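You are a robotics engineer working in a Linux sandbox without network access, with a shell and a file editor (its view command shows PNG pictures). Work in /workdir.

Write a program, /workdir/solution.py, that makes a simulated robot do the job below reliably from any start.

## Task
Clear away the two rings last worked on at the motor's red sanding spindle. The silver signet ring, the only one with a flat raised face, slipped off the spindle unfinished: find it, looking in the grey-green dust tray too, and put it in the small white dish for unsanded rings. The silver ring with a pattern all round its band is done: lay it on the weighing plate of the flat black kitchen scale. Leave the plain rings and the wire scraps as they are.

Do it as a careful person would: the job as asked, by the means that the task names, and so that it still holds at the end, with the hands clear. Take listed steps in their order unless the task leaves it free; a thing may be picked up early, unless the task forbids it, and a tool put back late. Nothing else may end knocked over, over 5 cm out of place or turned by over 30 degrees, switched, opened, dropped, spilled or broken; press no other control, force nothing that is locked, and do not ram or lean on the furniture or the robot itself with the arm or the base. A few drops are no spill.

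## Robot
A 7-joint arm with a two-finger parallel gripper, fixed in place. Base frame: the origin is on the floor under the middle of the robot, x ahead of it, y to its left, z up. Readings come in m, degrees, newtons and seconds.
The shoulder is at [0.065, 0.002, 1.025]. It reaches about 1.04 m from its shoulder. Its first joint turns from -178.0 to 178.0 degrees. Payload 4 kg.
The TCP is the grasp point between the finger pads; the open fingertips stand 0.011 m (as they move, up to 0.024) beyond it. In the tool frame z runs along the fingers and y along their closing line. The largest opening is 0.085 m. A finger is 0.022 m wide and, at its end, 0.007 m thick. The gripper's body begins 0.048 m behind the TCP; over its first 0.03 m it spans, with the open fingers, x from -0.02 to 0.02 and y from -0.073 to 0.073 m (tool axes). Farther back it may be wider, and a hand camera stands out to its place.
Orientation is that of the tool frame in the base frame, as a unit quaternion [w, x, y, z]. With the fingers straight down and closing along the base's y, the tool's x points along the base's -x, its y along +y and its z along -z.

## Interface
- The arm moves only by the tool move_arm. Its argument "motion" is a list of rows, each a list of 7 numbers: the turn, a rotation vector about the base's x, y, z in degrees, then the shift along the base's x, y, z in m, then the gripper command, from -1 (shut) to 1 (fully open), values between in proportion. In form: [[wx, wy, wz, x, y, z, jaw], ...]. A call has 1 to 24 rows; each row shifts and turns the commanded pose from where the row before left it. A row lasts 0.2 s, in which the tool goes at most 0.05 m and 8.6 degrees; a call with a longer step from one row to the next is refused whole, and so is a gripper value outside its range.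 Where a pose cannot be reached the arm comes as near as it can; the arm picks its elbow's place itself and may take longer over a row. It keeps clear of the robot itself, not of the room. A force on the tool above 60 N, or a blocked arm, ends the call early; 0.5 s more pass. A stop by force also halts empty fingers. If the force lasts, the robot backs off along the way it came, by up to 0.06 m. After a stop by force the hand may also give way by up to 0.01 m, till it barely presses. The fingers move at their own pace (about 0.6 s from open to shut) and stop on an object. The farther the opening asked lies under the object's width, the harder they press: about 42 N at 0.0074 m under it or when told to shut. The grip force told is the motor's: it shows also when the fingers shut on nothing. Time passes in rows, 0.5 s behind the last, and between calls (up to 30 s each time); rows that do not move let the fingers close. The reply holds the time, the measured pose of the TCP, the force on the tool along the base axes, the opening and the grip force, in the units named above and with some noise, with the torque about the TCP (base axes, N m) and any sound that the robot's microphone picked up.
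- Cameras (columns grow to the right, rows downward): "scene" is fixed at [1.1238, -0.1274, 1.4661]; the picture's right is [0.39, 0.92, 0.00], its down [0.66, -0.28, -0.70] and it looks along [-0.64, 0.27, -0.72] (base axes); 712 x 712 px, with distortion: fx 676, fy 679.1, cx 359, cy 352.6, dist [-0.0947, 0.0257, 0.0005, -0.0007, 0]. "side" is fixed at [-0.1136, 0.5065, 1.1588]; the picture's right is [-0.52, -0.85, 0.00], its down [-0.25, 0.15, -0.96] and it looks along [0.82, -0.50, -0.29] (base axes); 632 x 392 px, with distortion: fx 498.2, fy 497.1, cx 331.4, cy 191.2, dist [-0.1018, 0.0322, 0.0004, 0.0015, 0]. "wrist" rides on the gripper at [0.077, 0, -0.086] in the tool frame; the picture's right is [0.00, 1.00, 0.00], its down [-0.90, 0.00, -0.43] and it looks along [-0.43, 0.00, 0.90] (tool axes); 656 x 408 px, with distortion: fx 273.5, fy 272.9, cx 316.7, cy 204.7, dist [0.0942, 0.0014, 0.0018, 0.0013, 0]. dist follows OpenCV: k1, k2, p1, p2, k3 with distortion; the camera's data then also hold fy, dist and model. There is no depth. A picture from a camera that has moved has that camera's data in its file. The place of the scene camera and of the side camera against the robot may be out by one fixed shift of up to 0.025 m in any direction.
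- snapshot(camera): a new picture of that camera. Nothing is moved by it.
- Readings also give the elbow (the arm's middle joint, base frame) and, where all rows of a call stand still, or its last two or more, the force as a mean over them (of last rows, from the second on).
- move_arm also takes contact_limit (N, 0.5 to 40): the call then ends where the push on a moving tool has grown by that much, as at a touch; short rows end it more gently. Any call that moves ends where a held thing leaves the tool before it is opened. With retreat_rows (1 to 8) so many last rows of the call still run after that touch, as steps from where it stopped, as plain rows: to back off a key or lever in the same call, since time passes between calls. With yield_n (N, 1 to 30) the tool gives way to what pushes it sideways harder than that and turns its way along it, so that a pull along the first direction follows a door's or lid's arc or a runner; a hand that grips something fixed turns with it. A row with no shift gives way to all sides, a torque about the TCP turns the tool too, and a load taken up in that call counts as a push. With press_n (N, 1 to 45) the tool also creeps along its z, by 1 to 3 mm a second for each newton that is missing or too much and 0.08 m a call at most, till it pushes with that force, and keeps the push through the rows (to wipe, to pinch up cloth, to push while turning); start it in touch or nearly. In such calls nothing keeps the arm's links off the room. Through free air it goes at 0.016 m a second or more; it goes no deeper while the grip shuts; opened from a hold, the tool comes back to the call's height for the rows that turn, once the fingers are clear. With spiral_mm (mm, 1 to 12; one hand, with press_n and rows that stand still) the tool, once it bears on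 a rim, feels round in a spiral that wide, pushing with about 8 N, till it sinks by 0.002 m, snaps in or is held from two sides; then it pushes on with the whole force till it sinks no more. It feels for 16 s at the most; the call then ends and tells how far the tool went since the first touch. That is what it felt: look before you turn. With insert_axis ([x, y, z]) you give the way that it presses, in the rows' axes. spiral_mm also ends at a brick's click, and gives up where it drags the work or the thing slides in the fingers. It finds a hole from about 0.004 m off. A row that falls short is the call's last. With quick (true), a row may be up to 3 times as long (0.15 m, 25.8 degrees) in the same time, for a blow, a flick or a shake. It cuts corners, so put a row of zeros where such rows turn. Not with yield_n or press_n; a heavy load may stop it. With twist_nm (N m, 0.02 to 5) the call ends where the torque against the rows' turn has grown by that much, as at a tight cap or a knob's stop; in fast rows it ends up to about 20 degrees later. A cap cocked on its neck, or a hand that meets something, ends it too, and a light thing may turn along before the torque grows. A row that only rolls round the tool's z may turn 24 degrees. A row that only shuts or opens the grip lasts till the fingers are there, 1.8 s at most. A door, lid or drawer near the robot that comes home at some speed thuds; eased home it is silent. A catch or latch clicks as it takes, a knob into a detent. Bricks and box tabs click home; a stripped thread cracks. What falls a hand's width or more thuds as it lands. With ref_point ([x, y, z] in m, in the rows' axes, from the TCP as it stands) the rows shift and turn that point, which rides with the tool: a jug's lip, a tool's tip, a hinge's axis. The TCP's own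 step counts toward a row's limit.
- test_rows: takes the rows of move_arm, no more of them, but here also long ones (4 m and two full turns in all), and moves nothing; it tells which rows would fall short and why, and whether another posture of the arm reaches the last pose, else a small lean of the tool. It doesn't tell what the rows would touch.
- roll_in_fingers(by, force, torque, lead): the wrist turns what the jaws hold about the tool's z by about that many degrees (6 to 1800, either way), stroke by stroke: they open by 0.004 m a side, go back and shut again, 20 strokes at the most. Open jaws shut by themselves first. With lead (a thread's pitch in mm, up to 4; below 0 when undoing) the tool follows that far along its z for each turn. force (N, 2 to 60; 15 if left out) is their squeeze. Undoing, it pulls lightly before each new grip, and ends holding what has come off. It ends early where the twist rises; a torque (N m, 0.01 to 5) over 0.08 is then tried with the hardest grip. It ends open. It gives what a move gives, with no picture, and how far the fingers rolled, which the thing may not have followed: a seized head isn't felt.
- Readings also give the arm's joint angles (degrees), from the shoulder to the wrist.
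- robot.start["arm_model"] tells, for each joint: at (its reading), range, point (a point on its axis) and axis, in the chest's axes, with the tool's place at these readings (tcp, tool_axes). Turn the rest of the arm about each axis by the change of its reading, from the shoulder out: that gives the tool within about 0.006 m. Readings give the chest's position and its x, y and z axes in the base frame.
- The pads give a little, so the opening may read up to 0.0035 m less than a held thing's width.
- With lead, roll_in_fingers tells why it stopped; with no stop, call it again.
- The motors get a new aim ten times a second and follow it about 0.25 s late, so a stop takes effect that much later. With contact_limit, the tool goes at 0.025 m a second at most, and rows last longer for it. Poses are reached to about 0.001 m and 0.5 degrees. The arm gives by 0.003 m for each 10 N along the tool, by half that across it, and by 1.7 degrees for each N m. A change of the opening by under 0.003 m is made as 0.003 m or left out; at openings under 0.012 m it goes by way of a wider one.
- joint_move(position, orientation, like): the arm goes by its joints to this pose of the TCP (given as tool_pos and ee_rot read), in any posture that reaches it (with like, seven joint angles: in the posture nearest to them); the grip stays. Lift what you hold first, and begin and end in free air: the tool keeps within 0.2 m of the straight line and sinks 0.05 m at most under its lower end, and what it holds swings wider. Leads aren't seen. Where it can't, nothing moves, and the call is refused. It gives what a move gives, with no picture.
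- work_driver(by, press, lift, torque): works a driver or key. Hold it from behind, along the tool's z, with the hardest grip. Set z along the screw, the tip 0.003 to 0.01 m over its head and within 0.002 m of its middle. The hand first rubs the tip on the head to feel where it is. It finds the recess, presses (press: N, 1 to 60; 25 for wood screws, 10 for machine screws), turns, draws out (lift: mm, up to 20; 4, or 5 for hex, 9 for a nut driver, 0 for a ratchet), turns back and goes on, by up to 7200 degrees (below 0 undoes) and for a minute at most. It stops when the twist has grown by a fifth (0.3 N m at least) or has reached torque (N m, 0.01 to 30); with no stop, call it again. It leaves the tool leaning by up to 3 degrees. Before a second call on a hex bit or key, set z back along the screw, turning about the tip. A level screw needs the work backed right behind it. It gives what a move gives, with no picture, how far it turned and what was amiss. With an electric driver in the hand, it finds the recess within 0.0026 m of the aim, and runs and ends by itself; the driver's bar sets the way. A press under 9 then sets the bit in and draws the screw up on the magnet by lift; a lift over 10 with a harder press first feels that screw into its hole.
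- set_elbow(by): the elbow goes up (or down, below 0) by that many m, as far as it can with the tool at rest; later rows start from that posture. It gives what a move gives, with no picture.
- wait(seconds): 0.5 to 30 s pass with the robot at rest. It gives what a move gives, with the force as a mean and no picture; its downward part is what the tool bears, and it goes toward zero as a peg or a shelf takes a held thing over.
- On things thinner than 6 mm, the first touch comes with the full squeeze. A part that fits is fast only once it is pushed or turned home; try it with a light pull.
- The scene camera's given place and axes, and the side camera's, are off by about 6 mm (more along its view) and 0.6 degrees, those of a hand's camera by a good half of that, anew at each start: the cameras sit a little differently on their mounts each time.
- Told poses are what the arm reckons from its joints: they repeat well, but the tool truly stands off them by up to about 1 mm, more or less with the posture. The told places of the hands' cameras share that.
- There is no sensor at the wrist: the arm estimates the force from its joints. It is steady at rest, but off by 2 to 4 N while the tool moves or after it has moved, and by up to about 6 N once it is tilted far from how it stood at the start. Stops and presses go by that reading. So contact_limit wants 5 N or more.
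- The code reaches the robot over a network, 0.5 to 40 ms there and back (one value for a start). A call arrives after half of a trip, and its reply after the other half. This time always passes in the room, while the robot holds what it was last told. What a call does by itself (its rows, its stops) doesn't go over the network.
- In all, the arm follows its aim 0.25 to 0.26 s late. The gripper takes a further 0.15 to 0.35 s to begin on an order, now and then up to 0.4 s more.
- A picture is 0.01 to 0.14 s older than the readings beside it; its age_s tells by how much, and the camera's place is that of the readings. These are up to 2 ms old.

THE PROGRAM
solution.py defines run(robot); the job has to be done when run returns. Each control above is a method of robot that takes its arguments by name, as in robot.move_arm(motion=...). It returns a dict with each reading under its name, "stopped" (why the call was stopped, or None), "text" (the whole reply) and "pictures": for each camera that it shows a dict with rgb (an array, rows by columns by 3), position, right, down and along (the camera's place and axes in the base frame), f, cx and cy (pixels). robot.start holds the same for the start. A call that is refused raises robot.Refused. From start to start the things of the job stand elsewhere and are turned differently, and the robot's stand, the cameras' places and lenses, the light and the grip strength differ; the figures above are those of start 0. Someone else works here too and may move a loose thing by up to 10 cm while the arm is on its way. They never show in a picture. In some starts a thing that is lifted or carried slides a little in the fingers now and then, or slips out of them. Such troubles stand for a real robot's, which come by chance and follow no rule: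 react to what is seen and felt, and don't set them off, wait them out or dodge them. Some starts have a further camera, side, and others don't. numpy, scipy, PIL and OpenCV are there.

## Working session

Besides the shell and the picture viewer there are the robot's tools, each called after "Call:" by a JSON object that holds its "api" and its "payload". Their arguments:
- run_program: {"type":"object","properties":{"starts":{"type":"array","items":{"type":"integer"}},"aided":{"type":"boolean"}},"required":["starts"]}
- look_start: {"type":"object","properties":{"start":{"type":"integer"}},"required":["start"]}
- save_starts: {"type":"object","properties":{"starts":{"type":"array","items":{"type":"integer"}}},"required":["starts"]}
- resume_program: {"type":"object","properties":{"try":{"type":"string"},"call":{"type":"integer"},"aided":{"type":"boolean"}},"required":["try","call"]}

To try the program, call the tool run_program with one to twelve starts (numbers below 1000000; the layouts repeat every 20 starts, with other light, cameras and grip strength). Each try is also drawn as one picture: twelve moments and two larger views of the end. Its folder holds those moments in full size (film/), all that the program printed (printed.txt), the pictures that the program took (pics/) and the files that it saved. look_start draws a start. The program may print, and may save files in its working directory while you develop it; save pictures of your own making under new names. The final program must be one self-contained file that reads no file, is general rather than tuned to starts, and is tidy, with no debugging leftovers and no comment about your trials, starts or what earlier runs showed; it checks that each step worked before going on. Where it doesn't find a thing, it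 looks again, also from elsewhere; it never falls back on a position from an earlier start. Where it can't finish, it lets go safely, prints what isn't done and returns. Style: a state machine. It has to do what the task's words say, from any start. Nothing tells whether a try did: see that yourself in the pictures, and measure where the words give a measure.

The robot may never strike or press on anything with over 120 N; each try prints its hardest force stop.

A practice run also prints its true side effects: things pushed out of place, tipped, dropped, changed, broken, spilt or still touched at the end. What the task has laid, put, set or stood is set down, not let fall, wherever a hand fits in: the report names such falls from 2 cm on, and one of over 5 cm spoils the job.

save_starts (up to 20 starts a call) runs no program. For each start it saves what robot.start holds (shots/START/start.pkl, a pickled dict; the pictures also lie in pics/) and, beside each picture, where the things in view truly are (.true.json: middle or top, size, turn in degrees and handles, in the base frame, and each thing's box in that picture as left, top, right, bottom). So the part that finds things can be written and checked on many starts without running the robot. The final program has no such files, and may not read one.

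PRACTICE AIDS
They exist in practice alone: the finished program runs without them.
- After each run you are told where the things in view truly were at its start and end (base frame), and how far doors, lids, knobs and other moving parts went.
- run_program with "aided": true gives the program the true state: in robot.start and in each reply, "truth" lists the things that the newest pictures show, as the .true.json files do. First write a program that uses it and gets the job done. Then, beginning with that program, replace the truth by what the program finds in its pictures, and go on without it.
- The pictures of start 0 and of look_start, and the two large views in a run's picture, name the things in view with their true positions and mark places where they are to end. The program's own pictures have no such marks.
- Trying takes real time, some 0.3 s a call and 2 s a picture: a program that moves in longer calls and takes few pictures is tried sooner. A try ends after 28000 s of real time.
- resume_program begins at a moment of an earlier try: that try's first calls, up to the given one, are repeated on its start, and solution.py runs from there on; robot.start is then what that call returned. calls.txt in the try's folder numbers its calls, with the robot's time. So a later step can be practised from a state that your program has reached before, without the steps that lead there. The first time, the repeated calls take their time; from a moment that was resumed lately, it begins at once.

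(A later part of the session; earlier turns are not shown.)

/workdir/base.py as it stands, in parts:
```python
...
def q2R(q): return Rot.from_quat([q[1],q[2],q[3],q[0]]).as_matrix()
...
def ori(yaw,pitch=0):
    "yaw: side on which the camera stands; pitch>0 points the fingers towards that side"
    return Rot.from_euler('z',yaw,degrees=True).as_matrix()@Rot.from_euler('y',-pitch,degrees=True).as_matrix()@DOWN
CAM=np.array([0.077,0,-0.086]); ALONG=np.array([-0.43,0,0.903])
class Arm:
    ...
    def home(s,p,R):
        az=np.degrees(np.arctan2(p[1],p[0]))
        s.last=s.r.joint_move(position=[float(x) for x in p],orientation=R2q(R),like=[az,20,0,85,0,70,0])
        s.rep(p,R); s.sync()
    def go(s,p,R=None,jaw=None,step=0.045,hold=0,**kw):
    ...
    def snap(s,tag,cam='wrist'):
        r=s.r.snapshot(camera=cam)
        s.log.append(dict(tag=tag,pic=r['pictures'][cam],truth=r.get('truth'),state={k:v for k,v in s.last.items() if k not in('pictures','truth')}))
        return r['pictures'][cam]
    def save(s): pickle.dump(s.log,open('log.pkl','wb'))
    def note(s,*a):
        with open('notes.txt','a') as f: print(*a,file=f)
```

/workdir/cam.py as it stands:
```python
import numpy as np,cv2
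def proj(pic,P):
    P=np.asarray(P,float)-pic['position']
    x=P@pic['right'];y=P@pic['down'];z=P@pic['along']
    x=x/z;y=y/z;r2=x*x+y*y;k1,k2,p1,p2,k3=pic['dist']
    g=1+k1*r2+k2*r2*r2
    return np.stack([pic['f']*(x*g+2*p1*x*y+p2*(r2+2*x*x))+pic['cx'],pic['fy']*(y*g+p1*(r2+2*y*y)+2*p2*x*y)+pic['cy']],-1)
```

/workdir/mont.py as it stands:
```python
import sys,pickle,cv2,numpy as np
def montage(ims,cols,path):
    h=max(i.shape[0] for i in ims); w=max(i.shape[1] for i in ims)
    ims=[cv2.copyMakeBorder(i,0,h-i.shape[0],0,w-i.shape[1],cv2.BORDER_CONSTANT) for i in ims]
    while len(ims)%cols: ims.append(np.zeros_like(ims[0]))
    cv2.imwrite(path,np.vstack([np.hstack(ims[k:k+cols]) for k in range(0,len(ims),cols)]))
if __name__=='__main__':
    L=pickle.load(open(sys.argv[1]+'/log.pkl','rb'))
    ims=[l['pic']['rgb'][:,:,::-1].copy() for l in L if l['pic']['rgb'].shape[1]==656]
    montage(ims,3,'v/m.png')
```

View /workdir/v/m.png

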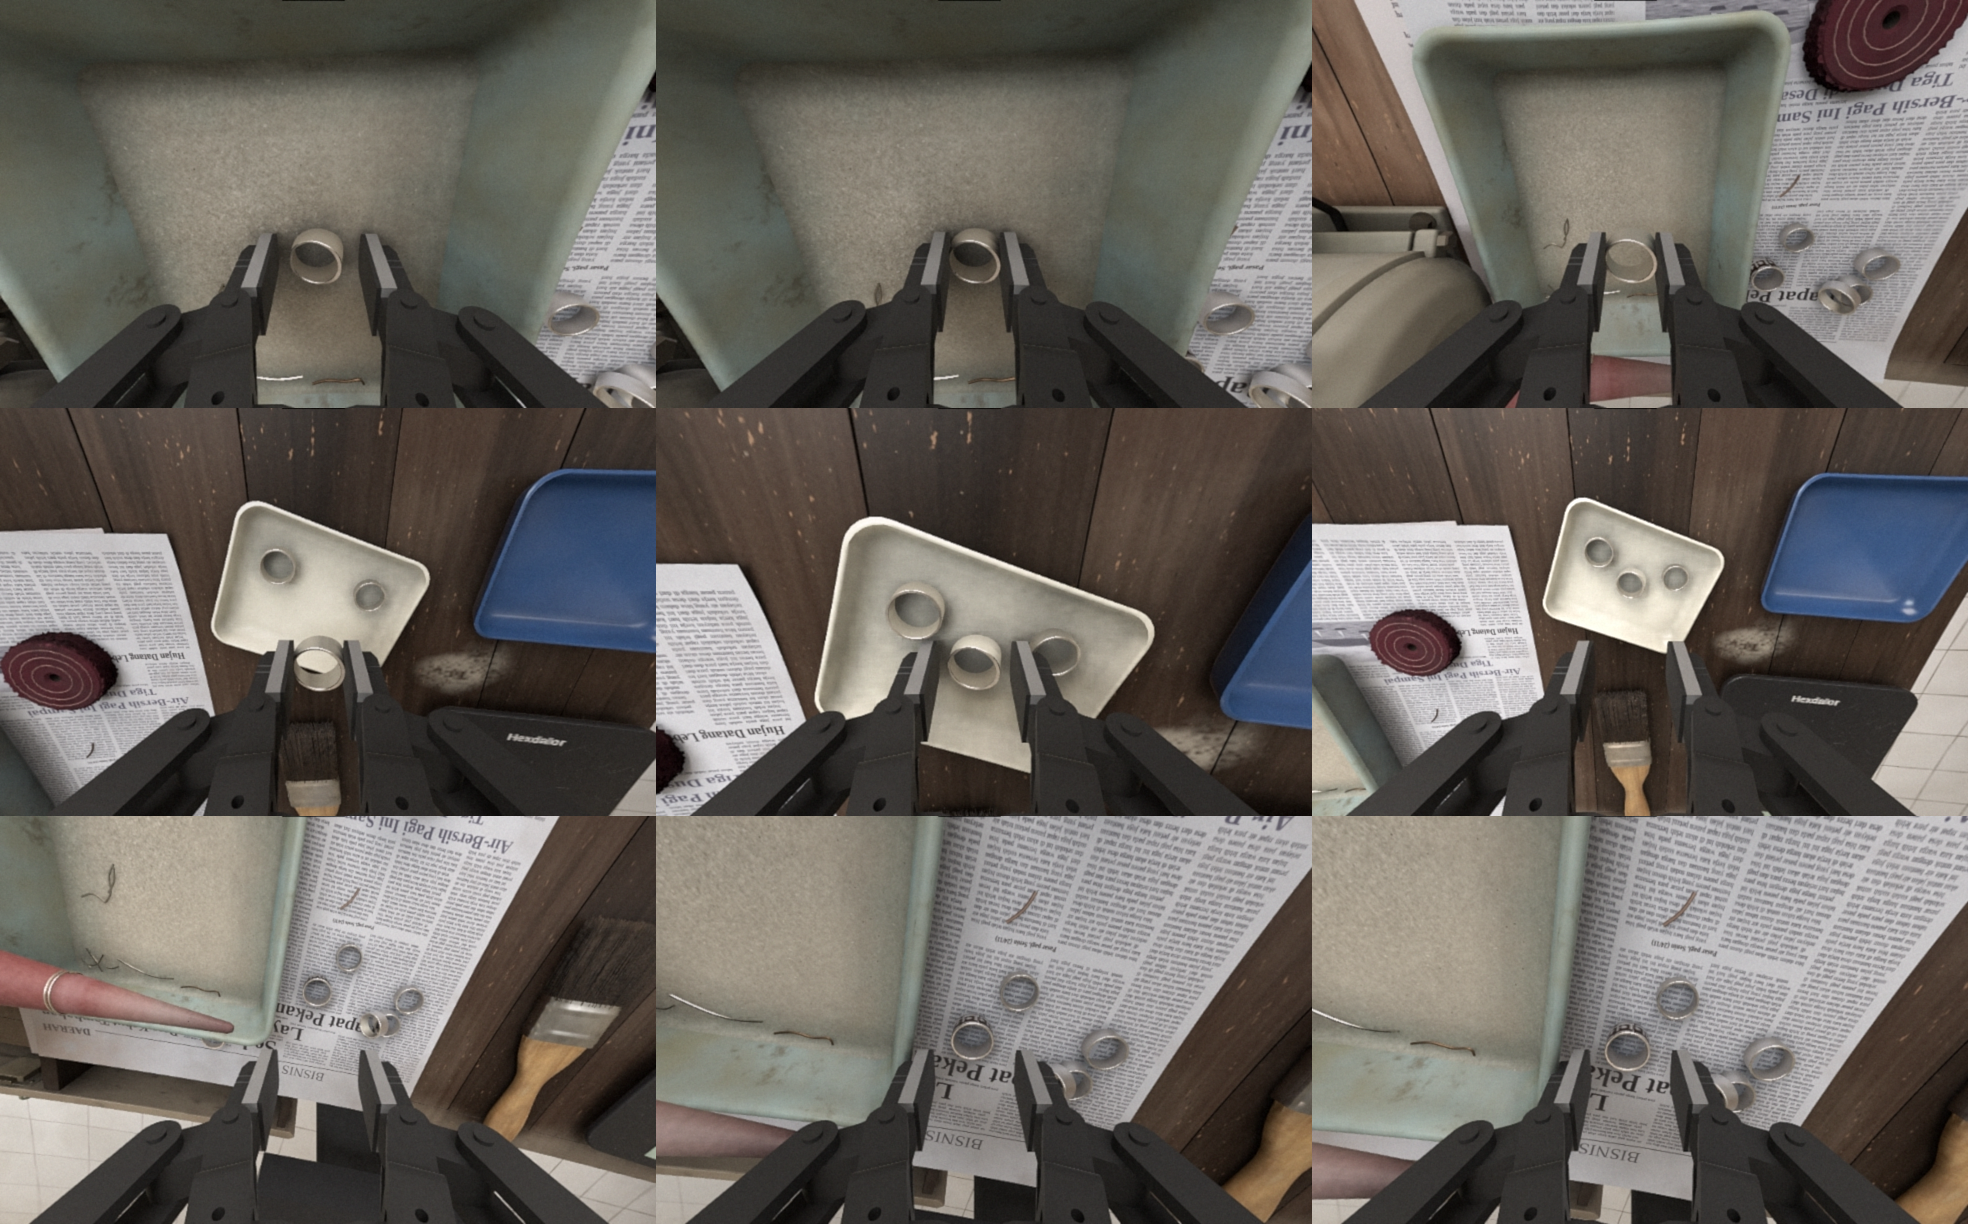

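```bash
cd /workdir; cat > exp3.py <<'E'
def run(robot):
    a=Arm(robot); c=robot.start['pictures']['scene']
    z=c['down']/np.linalg.norm(c['down']); x=-c['along']; x=x-z*(x@z); x/=np.linalg.norm(x)
    R=np.c_[x,np.cross(z,x),z]
    p=c['position']+0.5*c['along']+0.1*z
    a.home([0.6,0.15,1.1],ori(0,20))
    a.go(p,R,jaw=-0.1,hold=2); a.snap('front','scene')
    a.go(p,R@Rot.from_euler('z',90,degrees=True).as_matrix(),hold=2); a.snap('side','scene')
    a.go(p,R@Rot.from_euler('z',150,degrees=True).as_matrix(),hold=2); a.snap('back','scene')
    a.go(p,R)
    a.go([0.62,0.08,0.9],ori(0))
    for jaw in (1,0.4,0,-0.2,-0.45,-1):
        a.go([0.65,0.045,0.80],jaw=jaw,hold=3)
        a.go([0.65,0.045,0.79],hold=1)
        a.go([0.65,0.045,0.765],contact_limit=5,step=0.002)
        r=robot.wait(seconds=0.5)
        print(jaw,r['grip_width'],r['tool_pos'],r['contact_force'])
    a.go([0.65,0.045,0.9])
    a.save()
E
cat base.py exp3.py > solution.py
```

```text
(no output)
```

Call:
{"api": "run_program", "payload": {"starts": [4]}}

```text
start 4: the program ran to its end; ended at 54 s after 34 calls; force stops 0; side effects: none; picture: runs/005_start4/film.png
truly, at the start (base frame, m): large polished silver signet ring middle [0.539, 0.37, 0.77], turned -90.0 degrees; casting dish middle [0.774, 0.055, 0.769], turned -13.0 degrees; large patterned polished silver ring middle [0.451, 0.251, 0.767], turned 104.0 degrees; kitchen scale pan top [0.508, -0.111, 0.778], turned -94.0 degrees; kitchen scale tare button middle [0.4, -0.159, 0.779], slid to -0.0 (shut 0.0, open 0.002); kitchen scale middle [0.49, -0.11, 0.769], turned -94.0 degrees; dish for sanded rings middle [0.715, -0.115, 0.769], turned -95.0 degrees; paint brush middle [0.465, 0.055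, 0.768], turned 6.0 degrees
truly, at the end (base frame, m): large polished silver signet ring middle [0.539, 0.37, 0.77], turned -90.0 degrees; casting dish middle [0.774, 0.055, 0.769], turned -13.0 degrees; large patterned polished silver ring middle [0.451, 0.251, 0.767], turned 104.0 degrees; kitchen scale pan top [0.508, -0.111, 0.778], turned -94.0 degrees; small narrow plain cast silver ring middle [0.738, 0.046, 0.768], turned -134.0 degrees; large wide plain cast silver ring middle [0.802, 0.033, 0.769], turned 0.0 degrees; dish for sanded rings middle [0.715, -0.115, 0.769], turned -95.0 degrees; paint brush middle [0.465, 0.055, 0.768], turned 6.0 degrees; red polishing mop middle [0.635, 0.244, 0.769], turned -90.0 degrees; kitchen scale middle [0.49, -0.11, 0.769], turned -94.0 degrees; mid-size wide plain cast silver ring middle [0.482, 0.187, 0.765], turned -90.0 degrees; brown wire scrap middle [0.543, 0.259, 0.762], turned -90.0 degrees; mid-size wide plain polished silver ring middle [0.456, 0.197, 0.766], turned 147.0 degrees; small narrow plain cast silver ring middle [0.503, 0.246, 0.765], turned -90.0 degrees; mid-size wide plain polished silver ring middle [0.455, 0.209, 0.772], turned -167.0 degrees; upper newspaper sheet middle [0.54, 0.318, 0.761], its own corners [[0.343, 0.485, 0.761], [0.352, 0.141, 0.765], [0.737, 0.15, 0.764], [0.728, 0.495, 0.766]], 100% lying open
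truly, parts that move: kitchen scale tare button slides from 0 (shut) to 2 (open) mm: -0 at the start, -0 to -0 on the way, -0 at the end; sanding spindle turns from 0 (shut) to 360 (open) degrees: 0 at the start, 0 to 0 on the way, 0 at the end
1 0.0853 [0.65, 0.044, 0.7707] [-0.4, 1.5, 1.1]
0.4 0.0592 [0.65, 0.045, 0.7791] [1.4, 1.1, 1.7]
0 0.0423 [0.6501, 0.0457, 0.7822] [1.0, 0.1, 2.7]
-0.2 0.0344 [0.6505, 0.0449, 0.783] [1.5, 0.2, 2.0]
-0.45 0.0232 [0.6502, 0.0448, 0.7839] [1.2, 1.1, 1.3]
-1 0.0 [0.6497, 0.045, 0.7839] [-0.2, 1.5, 2.0]
```

```bash
cd /workdir; python3 - <<'E'
import pickle,cv2,numpy as np,glob
from mont import montage
from cam import proj
from base import q2R
L=pickle.load(open(sorted(glob.glob('runs/*_start4'))[-1]+'/log.pkl','rb'))
ims=[]
for l,ax in zip(L[:2],(1,0)):
    R=q2R(l['state']['ee_rot']);p=np.array(l['state']['tool_pos'])
    u,v=np.meshgrid(np.arange(-0.14,0.14,0.0003),np.arange(-0.30,0.04,0.0003))
    P=p+u[...,None]*R[:,ax]+v[...,None]*R[:,2]
    m=proj(l['pic'],P).astype('f4')
    im=cv2.remap(l['pic']['rgb'][:,:,::-1],m[...,0],m[...,1],cv2.INTER_CUBIC)
    im=(255*(im/255.)**0.6).astype('u1')
    for k in range(-14,15,2):
        x=int((k/100+0.14)/0.0003); cv2.line(im,(x,0),(x,2000),(0,200,0) if k else (0,0,255),1); cv2.putText(im,str(k),(x+2,12),0,0.45,(255,0,0))
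    for k in range(-30,5,2):
        y=int((k/100+0.30)/0.0003); cv2.line(im,(0,y),(2000,y),(0,200,0) if k else (0,0,255),1); cv2.putText(im,str(k),(2,y-2),0,0.45,(255,0,0))
    ims.append(im)
montage(ims,2,'v/m.png')
E
```

```text
(no output)
```

View /workdir/v/m.png

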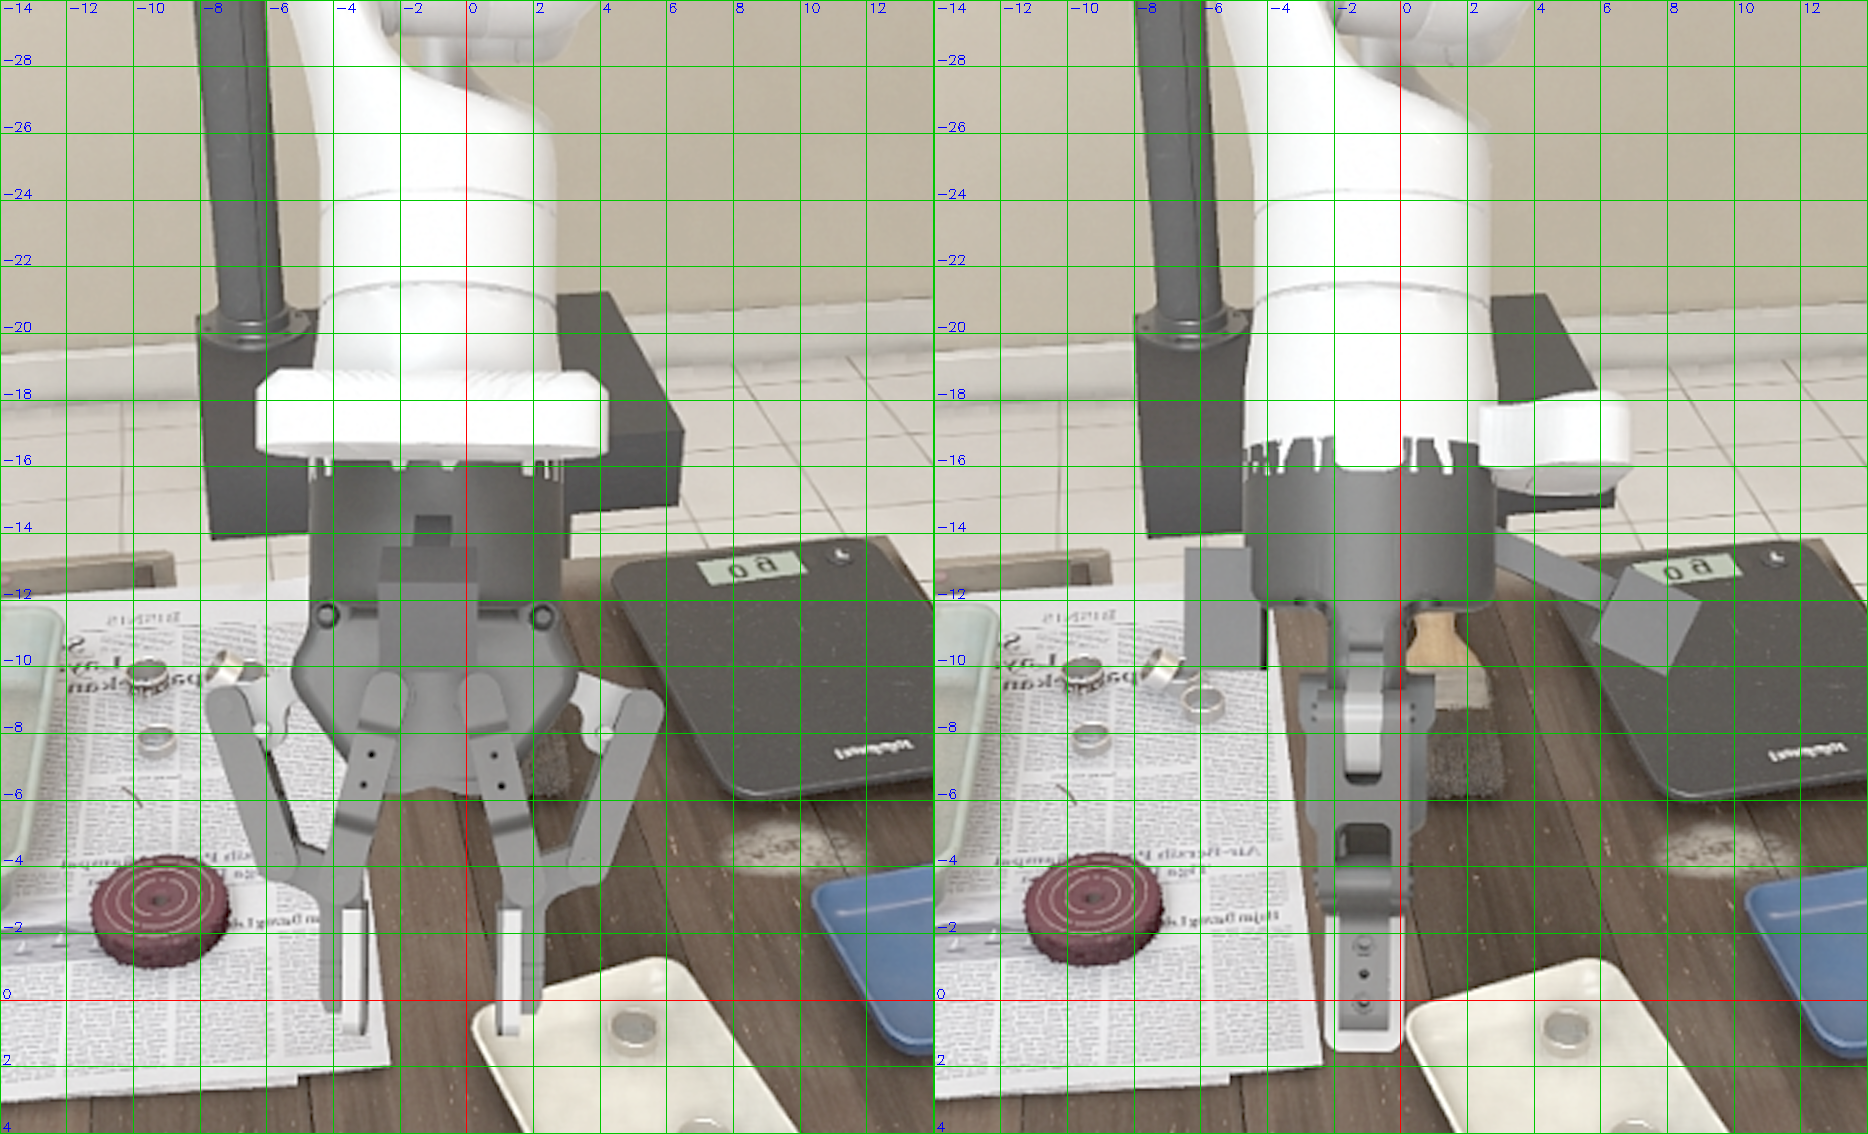

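```bash
cd /workdir; cat > exp4.py <<'E'
def tipz(w): return np.interp(w,[0,0.023,0.034,0.042,0.059,0.085],[0.0243,0.0243,0.0234,0.0226,0.0195,0.011])
def boxes(w):
    t=tipz(w); h=w/2; B=[]
    for x,y0,y1,z in((0.011,h,h+0.0075,t),(0.0075,h,h+0.0145,t-0.006),(0.014,h,h+0.024,t-0.04),(0.014,h,h+0.034,t-0.046),(0.02,0,min(h+0.043,0.075),t-0.06),(0.02,0,0.072,t-0.08)):
        B+=[(-x,x,y0,y1,z),(-x,x,-y1,-y0,z)]
    B+=[(-0.056,0.04,-0.04,0.04,-0.086),(0.03,0.103,-0.018,0.018,-0.083),(0,0.082,-0.05,0.05,-0.138)]
    return np.array(B)
def clear(p,R,w,obs):
    q=(obs[:,:3]-p)@R; B=boxes(w)
    dx=np.maximum(np.maximum(B[:,0]-q[:,:1],q[:,:1]-B[:,1]),0); dy=np.maximum(np.maximum(B[:,2]-q[:,1:2],q[:,1:2]-B[:,3]),0); dz=np.maximum(q[:,2:3]-B[:,4],0)
    return (np.sqrt(dx*dx+dy*dy+dz*dz).min(1)-obs[:,3]).min()
def run(robot):
    a=Arm(robot); K={}; others={}
    def upd(tr):
        for t in tr or []:
            n=t['name']; c=t.get('centre',t.get('top'))
            if 'plain' in n: others[tuple(np.round(c,2))]=c
            if any(w in n for w in('signet','patterned','casting dish','scale pan','dust tray','mop','brush','dish for')):
                if n in K and np.linalg.norm(np.array(K[n].get('centre',K[n].get('top')))-c)>0.004 and c[2]<0.80 and not getattr(a,'placing',0):
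                    print('  t=%.1f'%a.last['time_s'],'tcp',np.round(a.p,2),n[6:24],K[n].get('centre'),'->',c,t.get('tilt'))
                K[n]=t
    def snap(tag):
        a.snap(tag); upd(a.log[-1]['truth'])
    def get(w): 
        t=[t for n,t in K.items() if w in n][0]; return np.array(t.get('centre',t.get('top')))
    upd(robot.start['truth']); o=get('scale pan')*[1,1,0]
    def obstacles():
        O=[[*(o+[-0.047,0.423+s,0.845]),0.003+0.075*s] for s in np.arange(0,0.18,0.004)]
        c=o+[0.021,0.49,0]; Rz=Rot.from_euler('z',3,degrees=True).as_matrix()
        for s in np.linspace(-1,1,40):
            for v in([s*0.1035,0.0815,0.803],[s*0.1035,-0.0815,0.803],[0.1035,s*0.0815,0.803],[-0.1035,s*0.0815,0.803]): O.append([*(c+Rz@v),0.002])
        O+=[[*c,0.0125] for c in others.values()]
        return np.array(O)
    def plan(p,w):
        O=obstacles(); ys=np.arange(-100,101,10); c=np.array([min(clear(p,ori(y),w,O),0.012)-abs(y)*1e-5 for y in ys]); return ys[c.argmax()],c.max()
    def cam(c,yaw,pitch):
        R=ori(yaw,pitch); return np.array(c)-R@CAM,R
    a.home(*cam([0.60,0.36,1.2],0,20)); a.go(a.p,hold=1); snap('S0')
    a.go(*cam([0.62,0.14,1.2],0,20),hold=2); snap('S1')
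    a.go(*cam([0.62,-0.08,1.2],0,20),hold=2); snap('S2')
    a.go(*cam([0.62,0.22,1.16],70,15),hold=2); snap('S3')
    for ring,goal,top in(('signet','casting dish',0.764),('patterned','scale pan',0.778)):
        for attempt in range(3):
            p=get(ring)
            for yaw in ((-70,0,50) if ring=='signet' else (-90,-20,50,130)):
                R=ori(yaw); a.go(np.array([p[0],p[1],0.90])-0.04*R[:,0]*(-1),R,jaw=1,hold=2); snap(ring+'_mid')
            for k in range(3):
                p=get(ring); zg=p[2]+0.0195; yaw,c=plan(np.array([p[0],p[1],zg]),0.038)
                a.go([p[0],p[1],0.90],ori(yaw),jaw=-0.1,hold=2); snap(ring+'_above')
                if np.linalg.norm(get(ring)-p)>0.003: continue
                a.go([p[0],p[1],0.82],hold=2); snap(ring+'_near')
                if np.linalg.norm(get(ring)-p)>0.003: a.go([p[0],p[1],0.90]); continue
                break
            a.go([p[0],p[1],zg],contact_limit=8); st0=a.last['stopped']
            a.go(a.p,jaw=-1,hold=2); snap(ring+'_shut'); w=a.last['grip_width']; f=a.last['grip_force']
            a.go([p[0],p[1],0.86]); snap(ring+'_lift'); w1=a.last['grip_width']
            g=get(goal)
            a.go([g[0],g[1],0.86]); st=a.last['stopped']; snap(ring+'_over')
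            print(ring,yaw,round(c,4),st0,'w',w,w1,a.last['grip_width'],st)
            if a.last['grip_width']<0.01 or st:
                a.go([a.p[0],a.p[1],1.0],ori(0,10),hold=2,jaw=1); snap('lost'); a.snap('lost','scene'); upd(a.log[-1]['truth']); continue
            g=get(goal); yaw,c=plan(np.array([g[0],g[1],top+0.026]),0.034); a.go([g[0],g[1],0.86],ori(yaw))
            a.go([g[0],g[1],top+0.04]); a.go([g[0],g[1],top+0.02],contact_limit=6); a.note('touch',a.last['tool_pos'],a.last['stopped'])
            a.go(a.p,jaw=-0.2,hold=2); a.placing=1
            a.go([g[0],g[1],0.90],hold=2,jaw=-0.2); snap(ring+'_done'); a.placing=0
            break
    a.go([0.6,0.0,1.0],ori(0,15),jaw=1,hold=2); snap('end')
    a.save()
E
cat base.py exp4.py > solution.py
```

```text
(no output)
```

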